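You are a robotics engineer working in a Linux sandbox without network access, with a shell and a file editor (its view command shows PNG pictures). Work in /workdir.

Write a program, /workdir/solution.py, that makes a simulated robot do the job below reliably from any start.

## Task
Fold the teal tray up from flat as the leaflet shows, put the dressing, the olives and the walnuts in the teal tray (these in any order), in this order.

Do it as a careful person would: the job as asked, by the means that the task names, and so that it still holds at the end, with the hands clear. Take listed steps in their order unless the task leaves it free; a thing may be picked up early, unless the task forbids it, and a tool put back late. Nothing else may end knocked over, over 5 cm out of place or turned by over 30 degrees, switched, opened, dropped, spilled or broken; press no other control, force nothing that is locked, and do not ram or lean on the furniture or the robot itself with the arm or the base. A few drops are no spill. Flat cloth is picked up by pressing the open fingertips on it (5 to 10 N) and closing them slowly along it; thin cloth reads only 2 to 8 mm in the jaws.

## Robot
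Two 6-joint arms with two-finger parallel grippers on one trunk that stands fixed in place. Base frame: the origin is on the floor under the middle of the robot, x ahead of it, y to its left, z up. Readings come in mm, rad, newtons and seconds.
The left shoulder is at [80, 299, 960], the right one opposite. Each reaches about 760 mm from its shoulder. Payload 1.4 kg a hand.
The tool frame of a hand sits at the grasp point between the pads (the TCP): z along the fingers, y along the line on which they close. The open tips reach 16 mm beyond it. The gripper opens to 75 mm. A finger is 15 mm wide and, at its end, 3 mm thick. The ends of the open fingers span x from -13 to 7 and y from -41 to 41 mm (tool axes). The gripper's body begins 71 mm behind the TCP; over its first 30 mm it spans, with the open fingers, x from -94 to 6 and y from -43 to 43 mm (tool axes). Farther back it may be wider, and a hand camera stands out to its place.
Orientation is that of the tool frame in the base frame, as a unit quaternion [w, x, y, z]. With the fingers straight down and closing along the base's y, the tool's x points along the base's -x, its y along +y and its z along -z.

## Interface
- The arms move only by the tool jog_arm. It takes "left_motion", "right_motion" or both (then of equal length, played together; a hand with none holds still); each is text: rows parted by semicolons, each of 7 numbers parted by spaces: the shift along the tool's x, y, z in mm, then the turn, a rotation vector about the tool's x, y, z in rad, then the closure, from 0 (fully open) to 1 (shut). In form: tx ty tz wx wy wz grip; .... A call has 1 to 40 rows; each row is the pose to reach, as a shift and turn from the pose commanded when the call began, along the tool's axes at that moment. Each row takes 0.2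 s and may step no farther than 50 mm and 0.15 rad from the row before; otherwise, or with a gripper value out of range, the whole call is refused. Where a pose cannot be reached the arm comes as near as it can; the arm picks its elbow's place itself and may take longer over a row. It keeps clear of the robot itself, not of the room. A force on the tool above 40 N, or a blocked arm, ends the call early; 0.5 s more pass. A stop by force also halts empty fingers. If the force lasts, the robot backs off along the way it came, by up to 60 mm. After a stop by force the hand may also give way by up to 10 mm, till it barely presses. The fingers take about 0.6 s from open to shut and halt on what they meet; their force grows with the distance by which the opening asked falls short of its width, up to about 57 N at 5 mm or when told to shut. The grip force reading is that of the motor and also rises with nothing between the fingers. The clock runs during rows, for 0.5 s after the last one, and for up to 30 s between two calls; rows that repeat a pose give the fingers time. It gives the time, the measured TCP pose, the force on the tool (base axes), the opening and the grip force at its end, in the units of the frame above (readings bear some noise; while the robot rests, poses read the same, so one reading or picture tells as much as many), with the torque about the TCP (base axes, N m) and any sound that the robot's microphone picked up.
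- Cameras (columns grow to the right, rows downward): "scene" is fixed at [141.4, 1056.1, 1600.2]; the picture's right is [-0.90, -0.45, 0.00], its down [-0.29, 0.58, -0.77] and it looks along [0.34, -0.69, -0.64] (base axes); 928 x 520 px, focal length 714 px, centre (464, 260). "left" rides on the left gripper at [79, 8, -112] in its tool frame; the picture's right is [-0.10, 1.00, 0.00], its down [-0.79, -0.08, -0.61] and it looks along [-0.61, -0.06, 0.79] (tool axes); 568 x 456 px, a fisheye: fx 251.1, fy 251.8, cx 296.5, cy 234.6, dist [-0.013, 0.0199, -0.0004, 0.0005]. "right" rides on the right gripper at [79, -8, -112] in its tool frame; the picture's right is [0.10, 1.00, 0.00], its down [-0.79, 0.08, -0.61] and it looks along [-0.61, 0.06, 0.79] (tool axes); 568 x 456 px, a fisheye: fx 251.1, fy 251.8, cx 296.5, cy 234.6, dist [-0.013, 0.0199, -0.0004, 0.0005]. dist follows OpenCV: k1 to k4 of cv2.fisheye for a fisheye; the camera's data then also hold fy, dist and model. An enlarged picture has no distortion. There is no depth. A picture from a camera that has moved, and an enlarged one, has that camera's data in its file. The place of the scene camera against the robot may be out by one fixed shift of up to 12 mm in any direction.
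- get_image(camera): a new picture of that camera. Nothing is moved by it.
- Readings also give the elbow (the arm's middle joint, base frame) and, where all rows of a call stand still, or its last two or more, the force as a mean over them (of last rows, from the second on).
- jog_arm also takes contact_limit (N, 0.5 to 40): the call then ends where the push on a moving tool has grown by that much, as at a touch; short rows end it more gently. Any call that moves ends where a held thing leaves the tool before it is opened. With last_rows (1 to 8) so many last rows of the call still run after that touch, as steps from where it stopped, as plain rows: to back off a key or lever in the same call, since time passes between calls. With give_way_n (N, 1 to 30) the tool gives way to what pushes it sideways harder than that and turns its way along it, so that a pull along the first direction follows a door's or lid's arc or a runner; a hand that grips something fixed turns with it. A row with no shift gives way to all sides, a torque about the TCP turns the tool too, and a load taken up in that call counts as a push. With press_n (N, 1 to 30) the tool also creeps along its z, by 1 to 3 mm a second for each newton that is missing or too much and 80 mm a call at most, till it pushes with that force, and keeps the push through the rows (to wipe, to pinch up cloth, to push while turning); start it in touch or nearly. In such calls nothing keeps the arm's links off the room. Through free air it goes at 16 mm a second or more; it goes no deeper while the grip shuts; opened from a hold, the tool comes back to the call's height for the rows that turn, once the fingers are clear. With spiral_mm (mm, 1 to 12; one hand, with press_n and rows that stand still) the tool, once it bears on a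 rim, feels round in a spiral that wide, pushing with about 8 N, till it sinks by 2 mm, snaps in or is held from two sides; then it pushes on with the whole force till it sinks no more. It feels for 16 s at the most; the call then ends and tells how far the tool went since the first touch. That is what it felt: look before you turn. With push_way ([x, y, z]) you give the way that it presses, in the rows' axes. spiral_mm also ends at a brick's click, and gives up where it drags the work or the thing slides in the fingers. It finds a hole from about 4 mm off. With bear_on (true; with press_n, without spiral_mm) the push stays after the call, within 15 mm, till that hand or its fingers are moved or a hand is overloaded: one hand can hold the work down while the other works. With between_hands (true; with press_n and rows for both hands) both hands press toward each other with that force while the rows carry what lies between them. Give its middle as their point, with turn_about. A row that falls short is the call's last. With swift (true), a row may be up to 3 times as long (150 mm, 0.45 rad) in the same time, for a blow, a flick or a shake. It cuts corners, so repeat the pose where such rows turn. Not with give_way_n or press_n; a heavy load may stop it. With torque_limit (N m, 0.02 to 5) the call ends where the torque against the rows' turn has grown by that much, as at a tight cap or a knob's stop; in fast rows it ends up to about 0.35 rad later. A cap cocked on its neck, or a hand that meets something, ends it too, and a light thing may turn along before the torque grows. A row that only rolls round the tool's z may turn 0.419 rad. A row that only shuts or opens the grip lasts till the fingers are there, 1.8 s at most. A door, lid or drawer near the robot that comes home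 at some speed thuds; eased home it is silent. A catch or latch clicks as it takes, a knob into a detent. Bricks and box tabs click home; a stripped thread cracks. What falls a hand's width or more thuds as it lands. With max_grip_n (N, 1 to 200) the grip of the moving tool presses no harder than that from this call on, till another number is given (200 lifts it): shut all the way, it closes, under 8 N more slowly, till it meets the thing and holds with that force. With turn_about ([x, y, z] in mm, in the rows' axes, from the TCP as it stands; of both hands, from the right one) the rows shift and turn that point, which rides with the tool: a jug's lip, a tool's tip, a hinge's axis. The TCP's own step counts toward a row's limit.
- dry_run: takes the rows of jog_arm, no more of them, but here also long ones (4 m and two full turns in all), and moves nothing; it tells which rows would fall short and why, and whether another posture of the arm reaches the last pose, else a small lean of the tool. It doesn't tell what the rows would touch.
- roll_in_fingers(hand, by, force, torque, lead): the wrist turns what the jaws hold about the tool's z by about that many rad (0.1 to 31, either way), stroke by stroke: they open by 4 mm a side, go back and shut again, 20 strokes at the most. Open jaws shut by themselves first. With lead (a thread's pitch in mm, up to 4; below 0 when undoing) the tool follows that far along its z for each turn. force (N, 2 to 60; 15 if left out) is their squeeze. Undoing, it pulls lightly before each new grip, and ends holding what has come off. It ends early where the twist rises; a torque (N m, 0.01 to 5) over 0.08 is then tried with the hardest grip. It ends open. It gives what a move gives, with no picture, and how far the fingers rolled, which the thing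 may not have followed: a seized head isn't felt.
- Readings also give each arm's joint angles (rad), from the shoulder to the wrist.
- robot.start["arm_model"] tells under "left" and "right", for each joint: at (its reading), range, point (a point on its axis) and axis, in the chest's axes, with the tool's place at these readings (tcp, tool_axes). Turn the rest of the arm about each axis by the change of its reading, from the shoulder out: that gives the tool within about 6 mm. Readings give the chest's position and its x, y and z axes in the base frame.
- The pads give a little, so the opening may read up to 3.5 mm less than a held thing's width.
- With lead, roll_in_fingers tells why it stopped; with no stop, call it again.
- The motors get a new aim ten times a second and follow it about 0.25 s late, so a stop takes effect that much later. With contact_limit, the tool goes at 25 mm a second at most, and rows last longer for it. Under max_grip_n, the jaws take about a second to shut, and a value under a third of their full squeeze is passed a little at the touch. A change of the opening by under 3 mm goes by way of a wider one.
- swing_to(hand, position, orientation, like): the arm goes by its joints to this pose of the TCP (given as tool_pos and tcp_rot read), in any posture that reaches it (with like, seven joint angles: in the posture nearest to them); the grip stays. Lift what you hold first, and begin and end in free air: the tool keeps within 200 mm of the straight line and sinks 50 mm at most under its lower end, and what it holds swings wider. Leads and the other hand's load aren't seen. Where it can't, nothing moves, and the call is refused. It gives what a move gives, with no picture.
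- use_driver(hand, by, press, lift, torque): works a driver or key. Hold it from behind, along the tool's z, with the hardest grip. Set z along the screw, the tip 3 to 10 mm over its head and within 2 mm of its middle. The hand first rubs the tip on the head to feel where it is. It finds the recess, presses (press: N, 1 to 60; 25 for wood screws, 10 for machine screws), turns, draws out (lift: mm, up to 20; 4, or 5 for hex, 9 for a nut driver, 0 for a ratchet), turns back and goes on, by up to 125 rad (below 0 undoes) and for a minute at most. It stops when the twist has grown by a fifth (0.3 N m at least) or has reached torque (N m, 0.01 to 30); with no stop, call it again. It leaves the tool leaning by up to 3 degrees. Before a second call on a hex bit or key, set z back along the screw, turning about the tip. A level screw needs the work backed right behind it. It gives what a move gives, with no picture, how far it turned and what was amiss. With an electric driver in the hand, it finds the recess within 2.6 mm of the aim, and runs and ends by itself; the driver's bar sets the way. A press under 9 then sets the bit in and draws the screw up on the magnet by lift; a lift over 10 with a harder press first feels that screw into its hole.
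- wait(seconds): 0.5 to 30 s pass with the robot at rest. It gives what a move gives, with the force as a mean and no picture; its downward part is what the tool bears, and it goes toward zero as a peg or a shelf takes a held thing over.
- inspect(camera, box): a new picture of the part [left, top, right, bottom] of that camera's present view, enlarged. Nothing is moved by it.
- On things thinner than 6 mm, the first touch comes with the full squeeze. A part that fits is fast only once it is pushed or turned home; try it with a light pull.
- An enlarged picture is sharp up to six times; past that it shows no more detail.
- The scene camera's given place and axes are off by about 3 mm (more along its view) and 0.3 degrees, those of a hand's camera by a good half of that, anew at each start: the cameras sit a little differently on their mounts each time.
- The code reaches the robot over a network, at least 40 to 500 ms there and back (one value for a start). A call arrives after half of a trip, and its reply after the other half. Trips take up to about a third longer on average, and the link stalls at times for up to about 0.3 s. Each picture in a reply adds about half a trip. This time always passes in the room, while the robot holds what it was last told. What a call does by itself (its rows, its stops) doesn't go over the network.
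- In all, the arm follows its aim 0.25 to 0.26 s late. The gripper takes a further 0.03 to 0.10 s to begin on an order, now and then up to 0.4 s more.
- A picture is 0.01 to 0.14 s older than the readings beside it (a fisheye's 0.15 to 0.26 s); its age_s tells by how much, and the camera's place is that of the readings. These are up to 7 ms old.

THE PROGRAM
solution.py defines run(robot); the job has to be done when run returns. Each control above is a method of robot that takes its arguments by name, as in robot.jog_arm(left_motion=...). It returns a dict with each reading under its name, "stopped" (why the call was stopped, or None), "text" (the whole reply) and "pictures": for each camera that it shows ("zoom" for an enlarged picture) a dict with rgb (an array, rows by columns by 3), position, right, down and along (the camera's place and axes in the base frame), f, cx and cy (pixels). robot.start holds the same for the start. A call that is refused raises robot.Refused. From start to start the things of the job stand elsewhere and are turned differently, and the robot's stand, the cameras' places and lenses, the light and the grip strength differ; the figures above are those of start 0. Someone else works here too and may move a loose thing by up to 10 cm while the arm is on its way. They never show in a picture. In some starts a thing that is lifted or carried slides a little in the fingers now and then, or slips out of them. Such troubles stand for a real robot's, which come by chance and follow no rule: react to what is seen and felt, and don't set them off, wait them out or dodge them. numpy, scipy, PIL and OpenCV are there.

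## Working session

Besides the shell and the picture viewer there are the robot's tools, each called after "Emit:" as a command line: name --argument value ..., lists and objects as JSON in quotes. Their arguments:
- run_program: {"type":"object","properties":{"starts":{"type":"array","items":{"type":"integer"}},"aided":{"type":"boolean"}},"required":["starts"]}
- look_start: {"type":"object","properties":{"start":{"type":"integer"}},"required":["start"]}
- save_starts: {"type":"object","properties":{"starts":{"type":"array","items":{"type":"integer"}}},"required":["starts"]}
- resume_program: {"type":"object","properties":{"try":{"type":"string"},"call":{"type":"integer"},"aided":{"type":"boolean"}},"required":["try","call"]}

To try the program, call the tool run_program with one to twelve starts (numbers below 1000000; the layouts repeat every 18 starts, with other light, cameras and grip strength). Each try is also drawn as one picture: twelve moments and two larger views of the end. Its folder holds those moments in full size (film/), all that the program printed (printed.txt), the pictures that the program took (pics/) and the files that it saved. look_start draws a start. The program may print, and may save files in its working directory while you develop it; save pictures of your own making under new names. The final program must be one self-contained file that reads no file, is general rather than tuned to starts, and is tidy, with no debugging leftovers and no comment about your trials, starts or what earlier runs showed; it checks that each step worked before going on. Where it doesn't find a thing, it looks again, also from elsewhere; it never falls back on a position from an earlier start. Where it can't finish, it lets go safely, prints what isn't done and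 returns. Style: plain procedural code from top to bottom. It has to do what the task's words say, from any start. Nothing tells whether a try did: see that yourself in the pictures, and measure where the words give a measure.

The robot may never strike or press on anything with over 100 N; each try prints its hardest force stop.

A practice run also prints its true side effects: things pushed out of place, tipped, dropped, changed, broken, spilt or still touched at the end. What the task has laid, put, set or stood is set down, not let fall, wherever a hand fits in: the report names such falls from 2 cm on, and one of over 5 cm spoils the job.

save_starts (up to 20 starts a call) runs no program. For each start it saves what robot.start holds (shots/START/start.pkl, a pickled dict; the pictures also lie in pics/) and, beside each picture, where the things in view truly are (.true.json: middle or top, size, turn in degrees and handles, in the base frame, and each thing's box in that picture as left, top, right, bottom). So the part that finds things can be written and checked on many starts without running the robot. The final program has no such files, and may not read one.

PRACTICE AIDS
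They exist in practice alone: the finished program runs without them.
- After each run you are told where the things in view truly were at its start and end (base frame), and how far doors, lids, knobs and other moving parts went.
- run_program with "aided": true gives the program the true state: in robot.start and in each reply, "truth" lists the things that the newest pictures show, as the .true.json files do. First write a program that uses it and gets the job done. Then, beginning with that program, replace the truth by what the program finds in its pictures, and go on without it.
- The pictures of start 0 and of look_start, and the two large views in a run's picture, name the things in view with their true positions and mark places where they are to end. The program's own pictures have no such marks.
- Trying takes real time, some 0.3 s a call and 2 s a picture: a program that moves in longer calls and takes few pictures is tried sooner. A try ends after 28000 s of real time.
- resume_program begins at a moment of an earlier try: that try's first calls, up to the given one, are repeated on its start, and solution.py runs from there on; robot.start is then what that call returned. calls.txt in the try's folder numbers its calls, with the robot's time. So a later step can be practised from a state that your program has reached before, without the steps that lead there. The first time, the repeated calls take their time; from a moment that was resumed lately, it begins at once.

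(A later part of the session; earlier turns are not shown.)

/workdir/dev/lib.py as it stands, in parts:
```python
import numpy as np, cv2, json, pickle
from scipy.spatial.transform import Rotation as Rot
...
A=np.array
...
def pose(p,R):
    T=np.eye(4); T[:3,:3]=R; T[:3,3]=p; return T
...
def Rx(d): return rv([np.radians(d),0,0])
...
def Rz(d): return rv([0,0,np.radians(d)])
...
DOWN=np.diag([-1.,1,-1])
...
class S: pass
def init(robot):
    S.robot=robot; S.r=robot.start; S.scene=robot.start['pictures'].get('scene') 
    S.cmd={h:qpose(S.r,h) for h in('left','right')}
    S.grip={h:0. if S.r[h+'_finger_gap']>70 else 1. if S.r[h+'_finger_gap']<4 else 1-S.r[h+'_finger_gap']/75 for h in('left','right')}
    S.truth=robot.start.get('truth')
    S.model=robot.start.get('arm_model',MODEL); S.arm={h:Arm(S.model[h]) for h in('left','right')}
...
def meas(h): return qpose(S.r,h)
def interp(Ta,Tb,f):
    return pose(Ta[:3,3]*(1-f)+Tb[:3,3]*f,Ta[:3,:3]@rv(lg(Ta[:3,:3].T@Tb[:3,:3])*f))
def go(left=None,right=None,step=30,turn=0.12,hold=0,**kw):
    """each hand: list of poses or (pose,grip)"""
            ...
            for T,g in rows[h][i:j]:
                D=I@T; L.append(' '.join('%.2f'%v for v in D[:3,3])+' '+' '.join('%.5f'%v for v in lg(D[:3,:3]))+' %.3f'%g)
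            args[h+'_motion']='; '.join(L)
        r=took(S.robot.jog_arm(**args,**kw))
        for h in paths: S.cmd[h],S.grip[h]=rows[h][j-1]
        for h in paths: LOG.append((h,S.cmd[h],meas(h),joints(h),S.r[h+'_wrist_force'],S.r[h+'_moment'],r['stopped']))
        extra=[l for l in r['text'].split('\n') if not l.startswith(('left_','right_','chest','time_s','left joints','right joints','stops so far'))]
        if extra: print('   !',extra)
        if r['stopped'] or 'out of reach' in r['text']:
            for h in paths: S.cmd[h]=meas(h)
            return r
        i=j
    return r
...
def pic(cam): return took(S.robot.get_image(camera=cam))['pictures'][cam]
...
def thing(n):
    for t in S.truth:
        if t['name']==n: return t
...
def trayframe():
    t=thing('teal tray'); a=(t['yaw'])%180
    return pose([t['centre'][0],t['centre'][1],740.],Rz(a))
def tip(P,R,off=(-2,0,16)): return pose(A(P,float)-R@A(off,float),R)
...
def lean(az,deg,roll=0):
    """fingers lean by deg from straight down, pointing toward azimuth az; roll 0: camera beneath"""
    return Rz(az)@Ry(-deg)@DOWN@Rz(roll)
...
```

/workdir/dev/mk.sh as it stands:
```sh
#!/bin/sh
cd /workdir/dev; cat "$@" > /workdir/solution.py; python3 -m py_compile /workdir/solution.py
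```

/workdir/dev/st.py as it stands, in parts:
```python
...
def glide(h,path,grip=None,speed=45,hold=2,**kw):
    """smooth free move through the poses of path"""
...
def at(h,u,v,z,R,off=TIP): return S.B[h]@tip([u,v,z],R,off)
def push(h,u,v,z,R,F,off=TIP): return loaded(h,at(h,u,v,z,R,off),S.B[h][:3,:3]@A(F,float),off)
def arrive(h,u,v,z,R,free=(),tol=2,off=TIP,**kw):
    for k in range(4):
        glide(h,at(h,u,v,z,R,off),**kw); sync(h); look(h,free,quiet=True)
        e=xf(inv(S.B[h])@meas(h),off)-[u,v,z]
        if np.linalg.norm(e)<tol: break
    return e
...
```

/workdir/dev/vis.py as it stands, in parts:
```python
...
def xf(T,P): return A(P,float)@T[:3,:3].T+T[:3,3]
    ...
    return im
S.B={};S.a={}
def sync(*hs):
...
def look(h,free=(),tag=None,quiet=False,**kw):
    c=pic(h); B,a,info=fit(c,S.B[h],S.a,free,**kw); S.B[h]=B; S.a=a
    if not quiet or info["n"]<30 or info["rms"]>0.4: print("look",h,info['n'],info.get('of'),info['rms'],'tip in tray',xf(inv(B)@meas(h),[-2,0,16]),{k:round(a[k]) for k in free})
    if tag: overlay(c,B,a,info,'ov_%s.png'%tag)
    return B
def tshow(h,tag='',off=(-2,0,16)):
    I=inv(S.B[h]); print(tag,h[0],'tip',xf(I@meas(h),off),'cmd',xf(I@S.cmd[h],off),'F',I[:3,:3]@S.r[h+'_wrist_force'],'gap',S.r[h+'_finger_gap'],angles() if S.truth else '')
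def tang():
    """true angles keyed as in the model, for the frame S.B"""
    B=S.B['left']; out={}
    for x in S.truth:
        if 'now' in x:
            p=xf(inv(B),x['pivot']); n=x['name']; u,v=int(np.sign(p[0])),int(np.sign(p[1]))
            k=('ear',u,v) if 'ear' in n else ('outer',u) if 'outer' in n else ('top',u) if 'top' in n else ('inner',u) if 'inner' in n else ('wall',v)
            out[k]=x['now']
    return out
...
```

View /tmp/m.png

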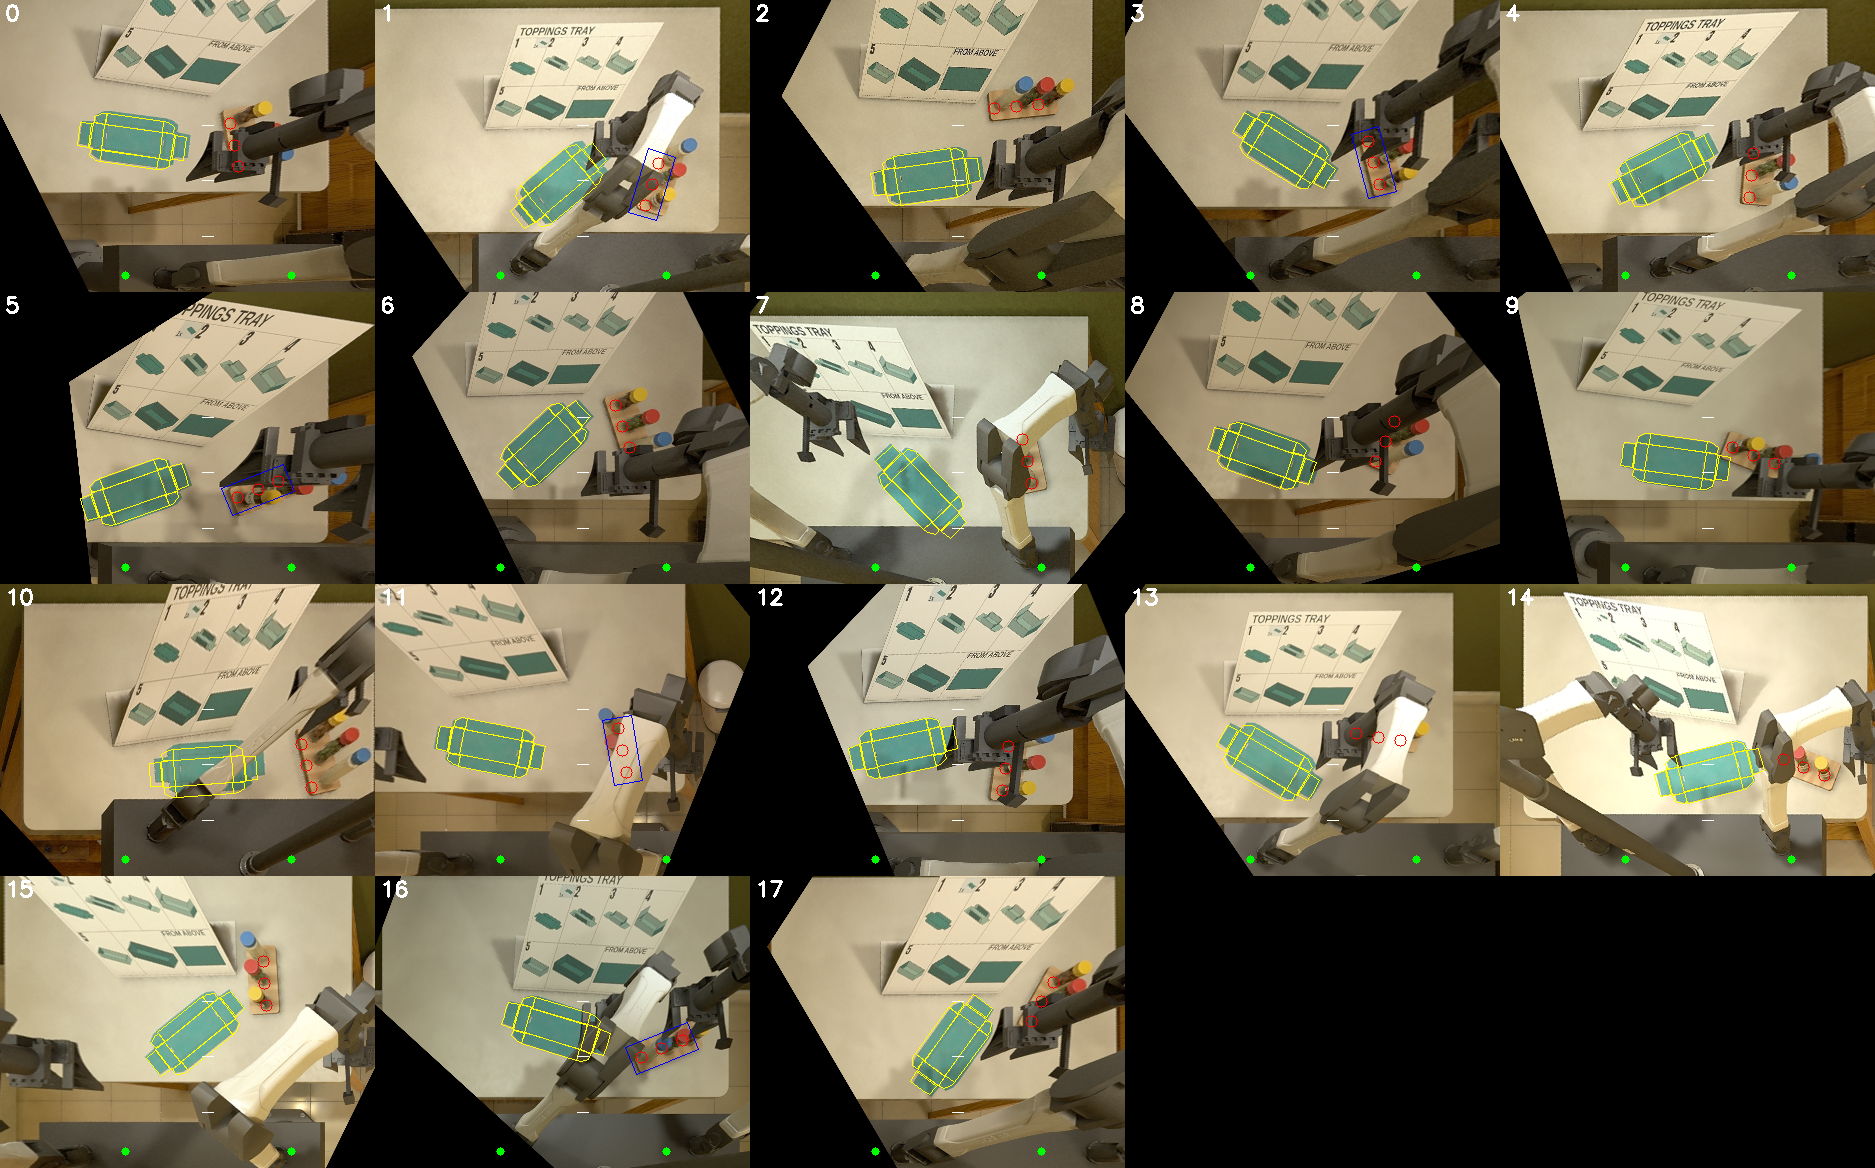

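```bash
cd /workdir/dev; cat > e14.py <<'EOF'
SIDE={'left':-1,'right':1}
OFF=A([3,0,16.5])
def both(f,**kw): return go(left=f('left',-1),right=f('right',1),**kw)
def run(robot):
    init(robot)
    B=trayframe(); S.B={'left':B,'right':B}
    R=lean(180,10); W=[('wall',1),('wall',-1)]
    for h,s in SIDE.items():
        glide(h,[at(h,0,s*130,150,R,OFF)],grip=1); arrive(h,0,s*100,30,R,off=OFF,tol=30)
    for H in(14,20,14):
        for h,s in SIDE.items(): print(arrive(h,0,s*95,5,R,free=W,off=OFF))
        both(lambda h,s:[at(h,0,s*94,0,R,OFF),push(h,0,s*94,0,R,[0,0,-4],OFF)],step=4)
        both(lambda h,s:[push(h,0,s*90,0,R,[0,-s*H*f,-4],OFF) for f in(0.3,0.6,0.9,1,1)],step=49)
        for h in SIDE: tshow(h,'squeezed',OFF)
        def arc(h,s,angs): return [push(h,0,s*(48.3+42*np.cos(np.radians(a))),42*np.sin(np.radians(a)),R,[0,-s*H,0],OFF) for a in angs]
        for angs in((4,10),(18,26),(34,42),(50,58)):
            both(lambda h,s:arc(h,s,angs),step=49)
            for h in SIDE: tshow(h,angs[-1],OFF)
        pic('left')
        both(lambda h,s:[at(h,0,s*80,36,R,OFF),at(h,0,s*100,36,R,OFF)],step=15); tshow('left','free',OFF)
        S.a.update({k:tang()[k] for k in W})
        if min(S.a[k] for k in W)>5: break
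    pic('left'); pic('right')
EOF
./mk.sh lib.py vis.py st.py e14.py
```

```text
(no output)
```

Emit:
run_program --starts '[17]' --aided true

```text
start 17: the program crashed; ended at 46 s after 40 calls; force stops 0; side effects: none; picture: runs/023_start17/film.png
truly, at the start (base frame, mm): teal tray middle [442.0, 24.0, 741.0], turned -36.0 degrees; dressing middle [527.0, -262.0, 796.0], turned 8.0 degrees; teal tray inside top [444.0, 27.0, 742.0], turned -36.0 degrees; olives middle [597.0, -301.0, 790.0], turned 16.0 degrees; walnuts middle [666.0, -341.0, 783.0], turned 24.0 degrees; teal tray left wall top middle [320.0, 112.0, 741.0], turned to -0.0 degrees (shut 90.0, open 0.0); teal tray left outer wall middle [339.0, 98.0, 741.0], turned to 0.0 degrees (shut 90.0, open 0.0); teal tray left inner wall middle [302.0, 125.0, 741.0], turned to -0.0 degrees (shut 90.0, open 0.0); teal tray left front ear middle [304.0, 42.0, 741.0], turned to 0.0 degrees (shut 90.0, open 0.0); teal tray left back ear middle [381.0, 148.0, 741.0], turned to 0.0 degrees (shut 90.0, open 0.0); teal tray front wall middle [403.0, -31.0, 741.0], turned to -0.0 degrees (shut 90.0, open 0.0); teal tray back wall middle [481.0, 78.0, 741.0], turned to -0.0 degrees (shut 90.0, open 0.0); teal tray right outer wall middle [545.0, -50.0, 741.0], turned to 0.0 degrees (shut 90.0, open 0.0); teal tray right front ear middle [503.0, -101.0, 741.0], turned to 0.0 degrees (shut 90.0, open 0.0); teal tray right back ear middle [580.0, 5.0, 741.0], turned to 0.0 degrees (shut 90.0, open 0.0); teal tray right wall top middle [564.0, -64.0, 741.0], turned to -0.0 degrees (shut 90.0, open 0.0)
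truly, at the end (base frame, mm): teal tray middle [493.0, 87.0, 741.0], turned -60.0 degrees; dressing middle [527.0, -262.0, 796.0], turned 8.0 degrees; teal tray inside top [496.0, 89.0, 742.0], turned -60.0 degrees; olives middle [597.0, -301.0, 790.0], turned 16.0 degrees; walnuts middle [666.0, -341.0, 783.0], turned 24.0 degrees; teal tray front wall middle [439.0, 57.0, 755.0], turned to 42.4 degrees (shut 90.0, open 0.0); teal tray back wall middle [551.0, 121.0, 744.0], turned to 9.3 degrees (shut 90.0, open 0.0); teal tray right front ear middle [502.0, -49.0, 754.0], turned to 0.0 degrees (shut 90.0, open 0.0); teal tray right outer wall middle [556.0, -23.0, 741.0], turned to 0.3 degrees (shut 90.0, open 0.0); teal tray left outer wall middle [429.0, 197.0, 741.0], turned to 0.0 degrees (shut 90.0, open 0.0); teal tray left front ear middle [379.0, 164.0, 754.0], turned to 0.1 degrees (shut 90.0, open 0.0); teal tray right back ear middle [610.0, 14.0, 744.0], turned to 0.1 degrees (shut 90.0, open 0.0); teal tray left back ear middle [488.0, 226.0, 744.0], turned to 0.3 degrees (shut 90.0, open 0.0); teal tray right wall top middle [568.0, -43.0, 741.0], turned to 0.2 degrees (shut 90.0, open 0.0); teal tray left wall top middle [418.0, 218.0, 741.0], turned to -0.0 degrees (shut 90.0, open 0.0); teal tray right inner wall middle [579.0, -63.0, 742.0], turned to 0.2 degrees (shut 90.0, open 0.0)
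truly, parts that move: teal tray left wall top turns from 90 (shut) to 0 (open) degrees: -0 at the start, -0 to -0 on the way, -0 at the end; teal tray left outer wall turns from 90 (shut) to 0 (open) degrees: 0 at the start, 0 to 0.3 on the way, 0 at the end; teal tray left inner wall turns from 90 (shut) to 0 (open) degrees: -0 at the start, -0 to -0 on the way, -0 at the end; teal tray left front ear turns from 90 (shut) to 0 (open) degrees: 0 at the start, 0 to 0.1 on the way, 0.1 at the end; teal tray left back ear turns from 90 (shut) to 0 (open) degrees: 0 at the start, 0 to 0.4 on the way, 0.3 at the end; teal tray front wall turns from 90 (shut) to 0 (open) degrees: -0 at the start, -0 to 50.9 on the way, 42.4 at the end; teal tray back wall turns from 90 (shut) to 0 (open) degrees: -0 at the start, -0 to 22.3 on the way, 9.3 at the end; teal tray right outer wall turns from 90 (shut) to 0 (open) degrees: 0 at the start, 0 to 0.5 on the way, 0.3 at the end
8 t0| W 0 1 | +e 0 0 o0 t-0 i-0 | -e 0 0 o-0 t0 i?
[-0.1  1.4 -0.9]
[0.4 0.1 0.1]
squeezed l tip [  2.5 -85.7   1.8] cmd [ 10.  -28.1   1.5] F [ -0.4 -16.9   7.5] gap 0.0 [445, 21, 741] -37 t0| W 0 1 | +e 0 0 o0 t-0 i? | -e 0 0 o0 t0 i0
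squeezed r tip [-3.6 80.7  2.7] cmd [-8.3 -0.1 22.5] F [-0.1 17.5  2.7] gap 0.0 [445, 21, 741] -37 t0| W 0 1 | +e 0 0 o0 t-0 i? | -e 0 0 o0 t0 i0
10 l tip [  1.8 -84.    5.8] cmd [  8.4 -28.3  11.5] F [  2.6 -15.4   0.4] gap 0.0 [444, 19, 742] -37 t1| W 6 4 | +e 0 0 o0 t-0 i? | -e 0 0 o0 t0 i0
10 r tip [-3.4 81.2  9.5] cmd [-8.  -1.8 32. ] F [-0.1 15.  -0.3] gap 0.0 [444, 19, 742] -37 t1| W 6 4 | +e 0 0 o0 t-0 i? | -e 0 0 o0 t0 i0
26 l tip [  2.3 -80.4  16.6] cmd [  8.1 -24.8  22.8] F [ -0.3 -16.5  -0.6] gap 0.0 [443, 18, 741] -37 t0| W 28 19 | +e 0 0 o0 t-0 i? | -e 0 0 o0 t0 i0
26 r tip [-4.4 76.6 22.5] cmd [-7.8 -4.9 42.9] F [-0.8 15.6  3.4] gap 0.0 [443, 18, 741] -37 t0| W 28 19 | +e 0 0 o0 t-0 i? | -e 0 0 o0 t0 i0
   ! ['left hand out of reach, approached as far as the arm can: row 1 (row 1: the arm would meet the other arm; short by 4.0 mm and 0.0 rad)']
42 l tip [  2.5 -79.5  18.3] cmd [  2.5 -79.5  18.3] F [ -2.1 -16.6   1. ] gap 0.0 [443, 18, 741] -37 t0| W 43 22 | +e 0 0 o0 t-0 i? | -e 0 0 o0 t0 i0
42 r tip [-3.8 70.5 29.9] cmd [-3.8 70.5 29.9] F [-0.  14.9  9.1] gap 0.0 [443, 18, 741] -37 t0| W 43 22 | +e 0 0 o0 t-0 i? | -e 0 0 o0 t0 i0
   ! ['left hand out of reach, approached as far as the arm can: row 1 (row 1: the arm would meet the other arm; short by 12.0 mm and 0.052 rad)', 'right hand out of reach, approached as far as the arm can: row 1 (row 1: the arm would meet the other arm; short by 20.0 mm and 0.07 rad)']
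58 l tip [  3.5 -36.3  26.3] cmd [  3.5 -36.3  26.3] F [0.2 2.7 1.4] gap 0.0 [483, 76, 741] -54 t0| W ? 9 | +e ? 0 o0 t-0 i? | -e 0 0 o0 t0 i0
58 r tip [-8.   8.  47.6] cmd [-8.   8.  47.6] F [0.3 1.5 1.1] gap 0.0 [483, 76, 741] -54 t0| W ? 9 | +e ? 0 o0 t-0 i? | -e 0 0 o0 t0 i0
free l tip [  5.6 -78.3  34. ] cmd [  -0. -100.   36.] F [-3.8 -0.1 -0.2] gap 0.0 [493, 87, 741] -60 t0| W ? 9 | +e ? 0 o0 t-0 i? | -e 0 0 o0 t0 i0
Traceback (most recent call last):
  File "solution.py", line 341, in run
    S.a.update({k:tang()[k] for k in W})
                  ~~~~~~^^^
KeyError: ('wall', 1)
```

```bash
cd /workdir; cut -c1-200 runs/023_start17/printed.txt | head -22
```

```text
[-0.2 -0.3 -0.4]
[ 0.5 -0.5 -0.9]
squeezed l tip [  0.1 -88.7   1.4] cmd [  6.7 -46.8  -1. ] F [  2.5 -12.    5.5] gap 0.0 [445, 27, 741] -35 t0| W -0 0 | +e 0 -0 o0 t-0 i? | -e 0 0 o0 t-0 i-0
squeezed r tip [-0.7 81.4  2.3] cmd [-6.9 27.4 11.9] F [ 0.1 11.2  1.9] gap 0.0 [445, 27, 741] -35 t0| W -0 0 | +e 0 -0 o0 t-0 i? | -e 0 0 o0 t-0 i-0
10 l tip [  0.3 -87.1   4.6] cmd [  5.  -46.9   9. ] F [  0.7 -11.3  -1.2] gap 0.0 [444, 26, 746] -35 t2| W 0 0 | +e 0 -0 o0 t-0 i? | -e 0 0 o0 t-0 i-0
10 r tip [-0.4 82.  10.3] cmd [-6.7 25.5 21.3] F [-1.8  7.   0.7] gap 0.0 [444, 26, 746] -35 t2| W 0 0 | +e 0 -0 o0 t-0 i? | -e 0 0 o0 t-0 i-0
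26 l tip [ -1.5 -84.3  16.6] cmd [  4.8 -43.4  20.2] F [  1.  -11.1  -0.7] gap 0.0 [443, 23, 757] -36 t1| W 0 0 | +e 0 -0 o0 t-0 i? | -e 0 0 o0 t-0 i-0
26 r tip [ 0.4 83.4 21. ] cmd [-6.5 22.3 32.3] F [ 0.2 11.5 -1.2] gap 0.0 [443, 23, 757] -36 t1| W 0 0 | +e 0 -0 o0 t-0 i? | -e 0 0 o0 t-0 i-0
42 l tip [ -2.6 -80.5  27.3] cmd [  4.6 -37.   30. ] F [ -5.2 -15.   -1.8] gap 0.0 [441, 20, 764] -37 t1| W 3 4 | +e 0 -0 o0 t-0 i? | -e 0 0 o0 t-0 i-0
42 r tip [ 1.3 85.5 30.3] cmd [-6.3 16.  41.9] F [ 0.8 13.3  1.3] gap 0.0 [441, 20, 764] -37 t1| W 3 4 | +e 0 -0 o0 t-0 i? | -e 0 0 o0 t-0 i-0
   ! ['stopped in row 2 (left hand): the arm was blocked (hand on something outside); the commanded pose is now the measured one']
58 l tip [ -5.6 -84.7  30.6] cmd [ -5.6 -84.7  30.6] F [ 0.8 -0.9 -0.1] gap 0.0 [442, 19, 741] -38 t0| W 0 1 | +e 0 0 o0 t-0 i? | -e 0 0 o-0 t0 i0
58 r tip [ 1.4 92.5 32.5] cmd [ 1.4 92.5 32.5] F [-1.5 -2.5 -0.5] gap 0.0 [442, 19, 741] -38 t0| W 0 1 | +e 0 0 o0 t-0 i? | -e 0 0 o-0 t0 i0
free l tip [  2.6 -95.1  35.6] cmd [  -0. -100.   36.] F [4.3 0.8 0.5] gap 0.0 [442, 19, 741] -38 t0| W 0 1 | +e 0 0 o0 t-0 i-0 | -e 0 0 o-0 t0 i?
[-0.1  1.4 -0.9]
[0.4 0.1 0.1]
squeezed l tip [  2.5 -85.7   1.8] cmd [ 10.  -28.1   1.5] F [ -0.4 -16.9   7.5] gap 0.0 [445, 21, 741] -37 t0| W 0 1 | +e 0 0 o0 t-0 i? | -e 0 0 o0 t0 i0
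squeezed r tip [-3.6 80.7  2.7] cmd [-8.3 -0.1 22.5] F [-0.1 17.5  2.7] gap 0.0 [445, 21, 741] -37 t0| W 0 1 | +e 0 0 o0 t-0 i? | -e 0 0 o0 t0 i0
10 l tip [  1.8 -84.    5.8] cmd [  8.4 -28.3  11.5] F [  2.6 -15.4   0.4] gap 0.0 [444, 19, 742] -37 t1| W 6 4 | +e 0 0 o0 t-0 i? | -e 0 0 o0 t0 i0
10 r tip [-3.4 81.2  9.5] cmd [-8.  -1.8 32. ] F [-0.1 15.  -0.3] gap 0.0 [444, 19, 742] -37 t1| W 6 4 | +e 0 0 o0 t-0 i? | -e 0 0 o0 t0 i0
26 l tip [  2.3 -80.4  16.6] cmd [  8.1 -24.8  22.8] F [ -0.3 -16.5  -0.6] gap 0.0 [443, 18, 741] -37 t0| W 28 19 | +e 0 0 o0 t-0 i? | -e 0 0 o0 t0 i0
26 r tip [-4.4 76.6 22.5] cmd [-7.8 -4.9 42.9] F [-0.8 15.6  3.4] gap 0.0 [443, 18, 741] -37 t0| W 28 19 | +e 0 0 o0 t-0 i? | -e 0 0 o0 t0 i0
```

View /workdir/runs/023_start17/film.png

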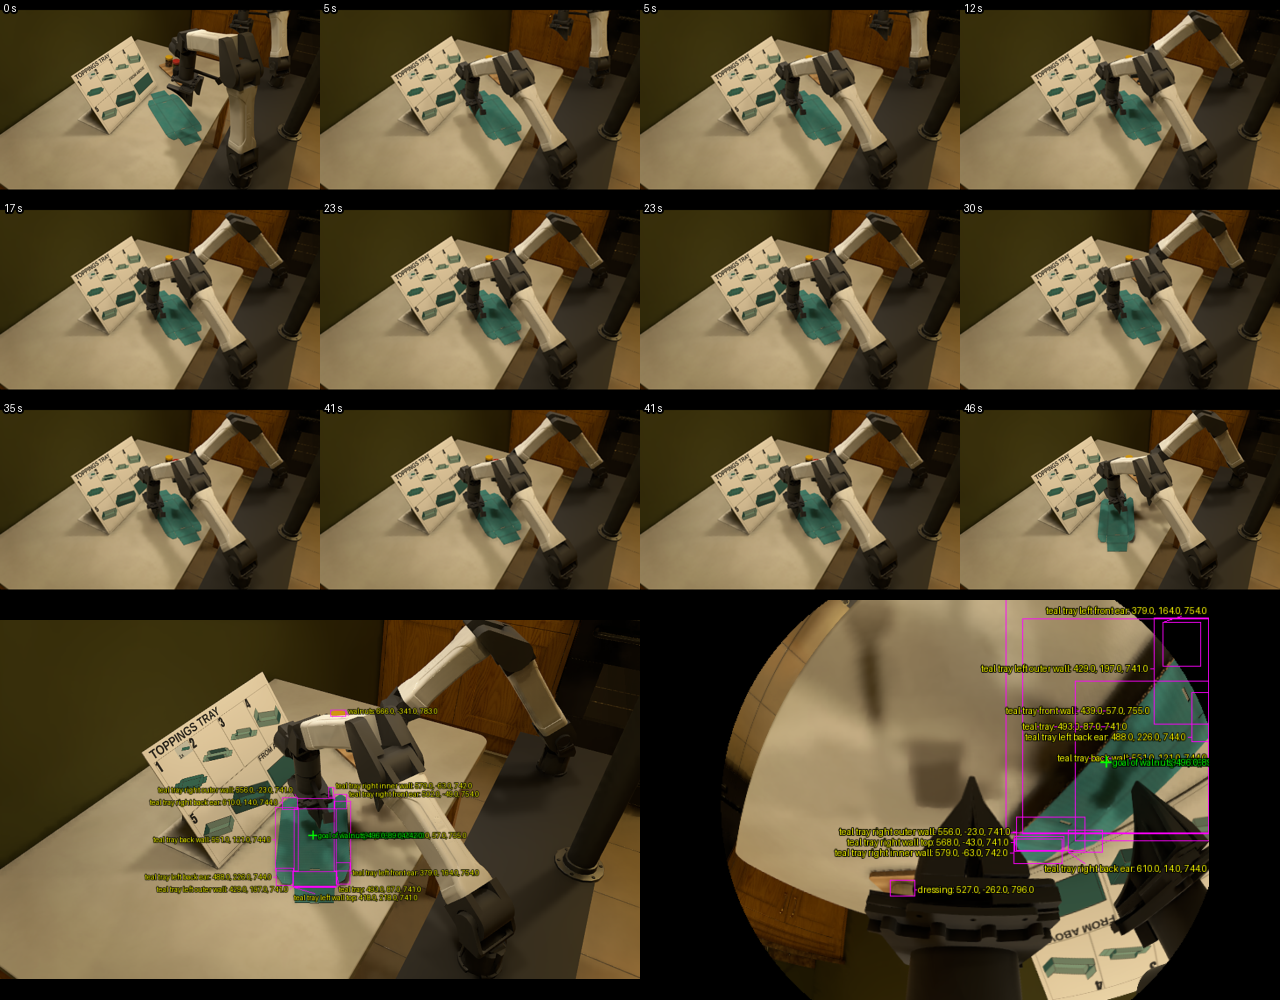

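```bash
cd /workdir/dev; python3 - <<'EOF'
s=open('lib.py').read()
s=s.replace("""        if r['stopped'] or 'out of reach' in r['text']:
            for h in paths: S.cmd[h]=meas(h)
            return r
""","""        if r['stopped']:
            for h in paths: S.cmd[h]=meas(h)
            return r
        m=re.search(r'out of reach.*?row (\\d+)',r['text'])
        if m:
            for h in paths: S.cmd[h],S.grip[h]=rows[h][i+int(m.group(1))-1]
            return r
""").replace("import numpy as np, cv2, json, pickle","import numpy as np, cv2, json, pickle, re")
open('lib.py','w').write(s)
s=open('vis.py').read()
s=s.replace("""    B=S.B['left']; out={}""","""    B=S.B['left']; out=S.known
    t=thing('teal tray')
    if t: B=pose([*t['centre'][:2],740],Rz(min((t['yaw'],t['yaw']+180),key=lambda y:-np.cos(np.radians(y))*B[0,0]-np.sin(np.radians(y))*B[1,0])))""").replace("S.B={};S.a={}","S.B={};S.a={};S.known={}")
open('vis.py','w').write(s)
EOF
cat > e15.py <<'EOF'
SIDE={'left':-1,'right':1}
OFF=A([4,0,16.5])
W=[('wall',1),('wall',-1)]
def both(f,**kw): return go(left=f('left',-1),right=f('right',1),**kw)
def cs(a): return np.cos(np.radians(a)),np.sin(np.radians(a))
def squeeze():
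    R={'left':lean(180,22),'right':lean(0,22)}
    for h,s in SIDE.items():
        glide(h,[at(h,-s*30,s*110,150,R[h],OFF)],grip=1); arrive(h,0,s*100,30,R[h],off=OFF,tol=30)
    for H in(20,22):
        for h,s in SIDE.items(): print(arrive(h,0,s*95,5,R[h],free=W,off=OFF))
        both(lambda h,s:[at(h,0,s*94,0,R[h],OFF),push(h,0,s*94,0,R[h],[0,0,-4],OFF)],step=4)
        both(lambda h,s:[push(h,0,s*90,0,R[h],[0,-s*H*f,-4],OFF) for f in(0.3,0.6,0.9,1,1)],step=49)
        for h in SIDE: tshow(h,'squeezed',OFF)
        def arc(h,s,angs): return [push(h,0,s*(48.3+42*cs(a)[0]),42*cs(a)[1],Rx(-s*max(0,a-30)/7)@R[h],[0,-s*np.interp(a,[12,25,45,75],[H,15,10,7]),0],OFF) for a in angs]
        for angs in((4,8,12,12),(18,24,30),(38,46,54),(62,70,76)):
            both(lambda h,s:arc(h,s,angs),step=49)
            for h in SIDE: tshow(h,angs[-1],OFF)
        pic('left')
        both(lambda h,s:[at(h,0,s*62,40,R[h],OFF),at(h,0,s*80,34,R[h],OFF),at(h,0,s*100,34,R[h],OFF)],step=15); tshow('left','free',OFF)
        S.a.update({k:tang()[k] for k in W})
        if min(S.a[k] for k in W)>15: break
    both(lambda h,s:[at(h,-s*10,s*100,80,R[h],OFF),at(h,-s*60,s*100,150,R[h],OFF)])
    glide('right',tip([330,-200,930],DOWN))
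def run(robot):
    init(robot)
    B=trayframe(); S.B={'left':B,'right':B}
    squeeze(); look('left',W,tag='a')
EOF
./mk.sh lib.py vis.py st.py e15.py
```

```text
(no output)
```

Emit:
run_program --starts '[2]' --aided true

```text
start 2: the program ran to its end; ended at 58 s after 48 calls; force stops 0; side effects: none; picture: runs/024_start2/film.png
truly, at the start (base frame, mm): teal tray middle [413.0, 118.0, 741.0], turned -82.0 degrees; dressing middle [659.0, -130.0, 796.0], turned -46.0 degrees; teal tray inside top [417.0, 118.0, 742.0], turned -82.0 degrees; olives middle [667.0, -209.0, 790.0], turned -38.0 degrees; walnuts middle [675.0, -289.0, 783.0], turned -30.0 degrees; teal tray front wall middle [347.0, 109.0, 741.0], turned to -0.0 degrees (shut 90.0, open 0.0); teal tray left front ear middle [332.0, 230.0, 741.0], turned to 0.0 degrees (shut 90.0, open 0.0); teal tray right front ear middle [365.0, -12.0, 741.0], turned to 0.0 degrees (shut 90.0, open 0.0); teal tray left outer wall middle [396.0, 244.0, 741.0], turned to 0.0 degrees (shut 90.0, open 0.0); teal tray right outer wall middle [431.0, -8.0, 741.0], turned to 0.0 degrees (shut 90.0, open 0.0); teal tray left wall top middle [393.0, 267.0, 741.0], turned to -0.0 degrees (shut 90.0, open 0.0); teal tray right wall top middle [434.0, -31.0, 741.0], turned to -0.0 degrees (shut 90.0, open 0.0); teal tray back wall middle [480.0, 127.0, 741.0], turned to -0.0 degrees (shut 90.0, open 0.0); teal tray left inner wall middle [390.0, 289.0, 741.0], turned to -0.0 degrees (shut 90.0, open 0.0); teal tray right inner wall middle [437.0, -53.0, 741.0], turned to -0.0 degrees (shut 90.0, open 0.0); teal tray left back ear middle [461.0, 248.0, 741.0], turned to 0.0 degrees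 (shut 90.0, open 0.0)
truly, at the end (base frame, mm): teal tray middle [441.0, 119.0, 741.0], turned -80.0 degrees; dressing middle [659.0, -130.0, 796.0], turned -46.0 degrees; teal tray inside top [445.0, 120.0, 742.0], turned -80.0 degrees; olives middle [667.0, -209.0, 790.0], turned -38.0 degrees; walnuts middle [675.0, -289.0, 783.0], turned -30.0 degrees; teal tray back wall middle [507.0, 131.0, 741.0], turned to 1.3 degrees (shut 90.0, open 0.0); teal tray left back ear middle [484.0, 251.0, 742.0], turned to 0.2 degrees (shut 90.0, open 0.0); teal tray left outer wall middle [418.0, 244.0, 741.0], turned to 0.1 degrees (shut 90.0, open 0.0); teal tray left wall top middle [414.0, 267.0, 741.0], turned to 0.0 degrees (shut 90.0, open 0.0); teal tray left inner wall middle [410.0, 289.0, 741.0], turned to 0.0 degrees (shut 90.0, open 0.0); teal tray right back ear middle [526.0, 10.0, 741.0], turned to -0.0 degrees (shut 90.0, open 0.0); teal tray front wall middle [375.0, 107.0, 741.0], turned to 1.0 degrees (shut 90.0, open 0.0); teal tray left front ear middle [355.0, 228.0, 741.0], turned to -0.0 degrees (shut 90.0, open 0.0); tray leaflet middle [775.0, 158.0, 873.0], turned -93.0 degrees; teal tray right outer wall middle [463.0, -6.0, 741.0], turned to 0.0 degrees (shut 90.0, open 0.0); teal tray right wall top middle [467.0, -29.0, 741.0], turned to 0.1 degrees (shut 90.0, open 0.0)
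truly, parts that move: teal tray front wall turns from 90 (shut) to 0 (open) degrees: -0 at the start, -0 to 10.2 on the way, 1 at the end; teal tray left front ear turns from 90 (shut) to 0 (open) degrees: 0 at the start, 0 to 0 on the way, -0 at the end; teal tray right front ear turns from 90 (shut) to 0 (open) degrees: 0 at the start, 0 to 0 on the way, 0 at the end; teal tray left outer wall turns from 90 (shut) to 0 (open) degrees: 0 at the start, 0 to 0.2 on the way, 0.1 at the end; teal tray right outer wall turns from 90 (shut) to 0 (open) degrees: 0 at the start, 0 to 0.1 on the way, 0 at the end; teal tray left wall top turns from 90 (shut) to 0 (open) degrees: -0 at the start, -0 to -0 on the way, 0 at the end; teal tray right wall top turns from 90 (shut) to 0 (open) degrees: -0 at the start, -0 to 0.1 on the way, 0.1 at the end; teal tray back wall turns from 90 (shut) to 0 (open) degrees: -0 at the start, -0 to 10.3 on the way, 1.3 at the end
773] -82 t3| W 8 8 | +e 0 0 o0 t-0 i-0 | -e 0 0 o0 t-0 i-0
   ! ['left hand out of reach, approached as far as the arm can: row 2 (row 2: the arm would meet the other arm; short by 5.0 mm and 0.052 rad)']
free l tip [ -4.4 -85.1  42.6] cmd [ -0. -62.  40.] F [ 2.6 -2.2  0.3] gap 0.0 [413, 114, 778] -82 t2| W 4 4 | +e 0 0 o0 t-0 i-0 | -e 0 0 o0 t-0 i-0
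look left 39 47 0.43 tip in tray [ -9.5 -90.3   1.3] {('wall', 1): 21, ('wall', -1): 2}
look left 25 27 0.46 tip in tray [   3.8 -100.7    3.3] {('wall', 1): 7, ('wall', -1): 2}
look left 25 26 0.36 tip in tray [ -0.7 -89.4   7.4] {('wall', 1): 1, ('wall', -1): 2}
[ 4.7  5.8 -0.3]
[1.  0.9 0.6]
squeezed l tip [ 7.5 11.9  3.3] cmd [9.4 3.8 2.3] F [ 0.3 -0.9  0.1] gap 0.0 [441, 119, 741] -80 t0| W 1 1 | +e -0 0 o0 t0 i0 | -e 0 -0 o0 t0 i-0
squeezed r tip [ 9.   7.4 23.3] cmd [ 9.7  7.1 23.4] F [ 0.2  0.5 -0.5] gap 0.0 [441, 119, 741] -80 t0| W 1 1 | +e -0 0 o0 t0 i0 | -e 0 -0 o0 t0 i-0
12 l tip [ 6.   9.9 14.7] cmd [ 7.1  2.  13.6] F [ 0.5  0.3 -0.6] gap 0.0 [441, 119, 741] -80 t0| W 1 1 | +e -0 0 o0 t0 i0 | -e 0 -0 o0 t0 i-0
12 r tip [12.8  4.4 34.9] cmd [12.9  4.3 36.1] F [ 1.2 -0.9 -0.9] gap 0.0 [441, 119, 741] -80 t0| W 1 1 | +e -0 0 o0 t0 i0 | -e 0 -0 o0 t0 i-0
30 l tip [  3.  -19.4  21.7] cmd [  4.9 -27.   20.4] F [ 1.5  3.  -1.3] gap 0.0 [441, 119, 741] -80 t0| W 1 1 | +e -0 0 o0 t0 i0 | -e 0 -0 o0 t0 i-0
30 r tip [ 9.5 29.8 33.5] cmd [ 8.8 30.8 34.8] F [-0.4  0.1 -1. ] gap 0.0 [441, 119, 741] -80 t0| W 1 1 | +e -0 0 o0 t0 i0 | -e 0 -0 o0 t0 i-0
54 l tip [  2.6 -28.7  34.9] cmd [  3.2 -35.1  34.5] F [ 0.1  0.8 -0.4] gap 0.0 [441, 119, 741] -80 t0| W 1 1 | +e -0 0 o0 t0 i0 | -e 0 -0 o0 t0 i-0
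54 r tip [ 6.2 38.  43.6] cmd [ 5.6 37.6 43.6] F [ 3.5 -3.9 -1.3] gap 0.0 [441, 119, 741] -80 t0| W 1 1 | +e -0 0 o0 t0 i0 | -e 0 -0 o0 t0 i-0
76 l tip [  2.7 -23.5  41.7] cmd [  2.5 -29.7  42.3] F [-1.6 -3.3  0.3] gap 0.0 [441, 119, 741] -80 t0| W 1 1 | +e -0 0 o0 t0 i0 | -e 0 -0 o0 t0 i-0
76 r tip [ 3.9 32.7 48.7] cmd [ 4.1 31.6 49. ] F [-0.8  0.4 -0.4] gap 0.0 [441, 119, 741] -80 t0| W 1 1 | +e -0 0 o0 t0 i0 | -e 0 -0 o0 t0 i-0
free l tip [ -0.7 -93.5  33. ] cmd [   0. -100.   34.] F [ 1.5  6.6 -0. ] gap 0.0 [441, 119, 741] -80 t0| W 1 1 | +e -0 0 o0 t0 i0 | -e 0 -0 o0 t0 i0
   ! ['left hand out of reach, approached as far as the arm can: row 5 (row 5: joint 4 at its end (1 is at the shoulder); short by 29.0 mm and 0.0 rad)']
look left 185 186 0.14 tip in tray [ 37.  -95.  136.2] {('wall', 1): 0, ('wall', -1): 3}
```

```bash
cd /workdir; cut -c1-170 runs/024_start2/printed.txt | head -15; python3 - <<'EOF'
import numpy as np
# a compact digest of a run's end can be had from printed.txt; nothing else here
EOF
```

```text
[0.3 0.1 0.1]
[0.5 1.8 0.2]
squeezed l tip [  1.  -80.1  -2.2] cmd [14.1 -0.3 -0.1] F [ -0.3 -15.7   0.1] gap 0.0 [413, 118, 741] -82 t0| W -0 0 | +e 0 0 o0 t-0 i-0 | -e 0 0 o0 t-0 i?
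squeezed r tip [-4.4 82.8 -0.3] cmd [ 9.1 15.1 19.6] F [-2.5 17.4  4.8] gap 0.0 [413, 118, 741] -82 t0| W -0 0 | +e 0 0 o0 t-0 i-0 | -e 0 0 o0 t-0 i?
12 l tip [ -1.8 -84.3   7.3] cmd [11.6 -2.5 10.7] F [  0.9 -14.5  -0.6] gap 0.0 [416, 120, 741] -84 t0| W 8 10 | +e 0 0 o0 t-0 i-0 | -e 0 0 o0 t-0 i?
12 r tip [-0.8 78.4  6.7] cmd [12.4 12.3 32.2] F [ 2.7 13.3  0.2] gap 0.0 [416, 120, 741] -84 t0| W 8 10 | +e 0 0 o0 t-0 i-0 | -e 0 0 o0 t-0 i?
30 l tip [ -2.6 -86.1  21.4] cmd [  8.  -24.8  19.5] F [ -0.3 -12.1  -1. ] gap 0.0 [416, 118, 754] -84 t1| W 10 10 | +e 0 0 o0 t-0 i-0 | -e 0 0 o0 t-0 i?
30 r tip [-1.2 79.5 19.4] cmd [ 9.  31.2 34.7] F [-0.5 12.  -1. ] gap 0.0 [416, 118, 754] -84 t1| W 10 10 | +e 0 0 o0 t-0 i-0 | -e 0 0 o0 t-0 i?
54 l tip [ -1.9 -84.4  35.3] cmd [  5.3 -33.6  33.8] F [ 1.  -8.   0.1] gap 0.0 [415, 117, 767] -82 t2| W 8 8 | +e 0 0 o0 t-0 i-0 | -e 0 0 o0 t-0 i-0
54 r tip [-4.3 82.1 29.7] cmd [ 5.8 37.9 43.5] F [-0.2  8.9 -1.3] gap 0.0 [415, 117, 767] -82 t2| W 8 8 | +e 0 0 o0 t-0 i-0 | -e 0 0 o0 t-0 i-0
76 l tip [ -3.6 -85.3  42. ] cmd [  4.1 -28.5  41.7] F [ -0.3 -12.4   0.4] gap 0.0 [416, 115, 773] -82 t3| W 8 8 | +e 0 0 o0 t-0 i-0 | -e 0 0 o0 t-0 i-0
76 r tip [-5.9 80.  33.4] cmd [ 4.2 31.8 48.9] F [ 3.7  5.2 -1.9] gap 0.0 [416, 115, 773] -82 t3| W 8 8 | +e 0 0 o0 t-0 i-0 | -e 0 0 o0 t-0 i-0
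   ! ['left hand out of reach, approached as far as the arm can: row 2 (row 2: the arm would meet the other arm; short by 5.0 mm and 0.052 rad)']
free l tip [ -4.4 -85.1  42.6] cmd [ -0. -62.  40.] F [ 2.6 -2.2  0.3] gap 0.0 [413, 114, 778] -82 t2| W 4 4 | +e 0 0 o0 t-0 i-0 | -e 0 0 o0 t-0 i-0
look left 39 47 0.43 tip in tray [ -9.5 -90.3   1.3] {('wall', 1): 21, ('wall', -1): 2}
```

```bash
cd /workdir/dev; cat > e15.py <<'EOF'
SIDE={'left':-1,'right':1}
OFF=A([4,0,16.5])
W=[('wall',1),('wall',-1)]
def both(f,**kw): return go(left=f('left',-1),right=f('right',1),**kw)
def cs(a): return np.cos(np.radians(a)),np.sin(np.radians(a))
def squeeze():
    R={'left':lean(180,22),'right':lean(0,22)}
    for h,s in SIDE.items():
        glide(h,[at(h,-s*30,s*110,150,R[h],OFF)],grip=1); arrive(h,0,s*100,30,R[h],off=OFF,tol=30)
    for h,s in SIDE.items(): print(arrive(h,0,s*95,5,R[h],free=W,off=OFF))
    H=20
    for k in range(3):
        p=[xf(push(h,0,s*90,0,R[h],[0,-s*H,0],OFF),OFF) for h,s in SIDE.items()]
        q=[xf(at(h,0,s*90,0,R[h],OFF),OFF) for h,s in SIDE.items()]
        n=S.B['left'][:3,1]; H*=((q[1]-q[0])@n-16)/((q[1]-q[0]-p[1]+p[0])@n)
    print('H',H,(q[1]-q[0])@n)
    both(lambda h,s:[at(h,0,s*94,0,R[h],OFF),push(h,0,s*94,0,R[h],[0,0,-4],OFF)],step=4)
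    both(lambda h,s:[push(h,0,s*90,0,R[h],[0,-s*H*f,-4],OFF) for f in(0.3,0.6,0.9,1,1)],step=49)
    for h in SIDE: tshow(h,'squeezed',OFF)
    def arc(h,s,angs,f=1):
        rows=[]
        for a in angs:
            v=48+42*cs(a)[0]
            rows.append(push(h,0,s*v,42*cs(a)[1],Rx(-s*(90-v)/4.5)@R[h],[0,-s*f*H*(v-8)/82,0],OFF))
        return rows
    for angs in((4,8,12),(18,24,30),(38,46,54),(62,70,76)):
        both(lambda h,s:arc(h,s,angs),step=49,hold=1)
        for h in SIDE: tshow(h,angs[-1],OFF)
    pic('left')
    both(lambda h,s:arc(h,s,[65],0.5)+arc(h,s,[50],0.2)+[at(h,0,s*100,24,R[h],OFF)],step=20,hold=1); tshow('left','free',OFF)
    S.a.update({k:tang()[k] for k in W})
    both(lambda h,s:[at(h,-s*10,s*100,70,R[h],OFF),at(h,-s*70,s*80,130,R[h],OFF)])
    glide('right',tip([330,-200,930],DOWN))
def run(robot):
    init(robot)
    B=trayframe(); S.B={'left':B,'right':B}
    squeeze(); look('left',W,tag='a')
EOF
./mk.sh lib.py vis.py st.py e15.py
```

```text
(no output)
```

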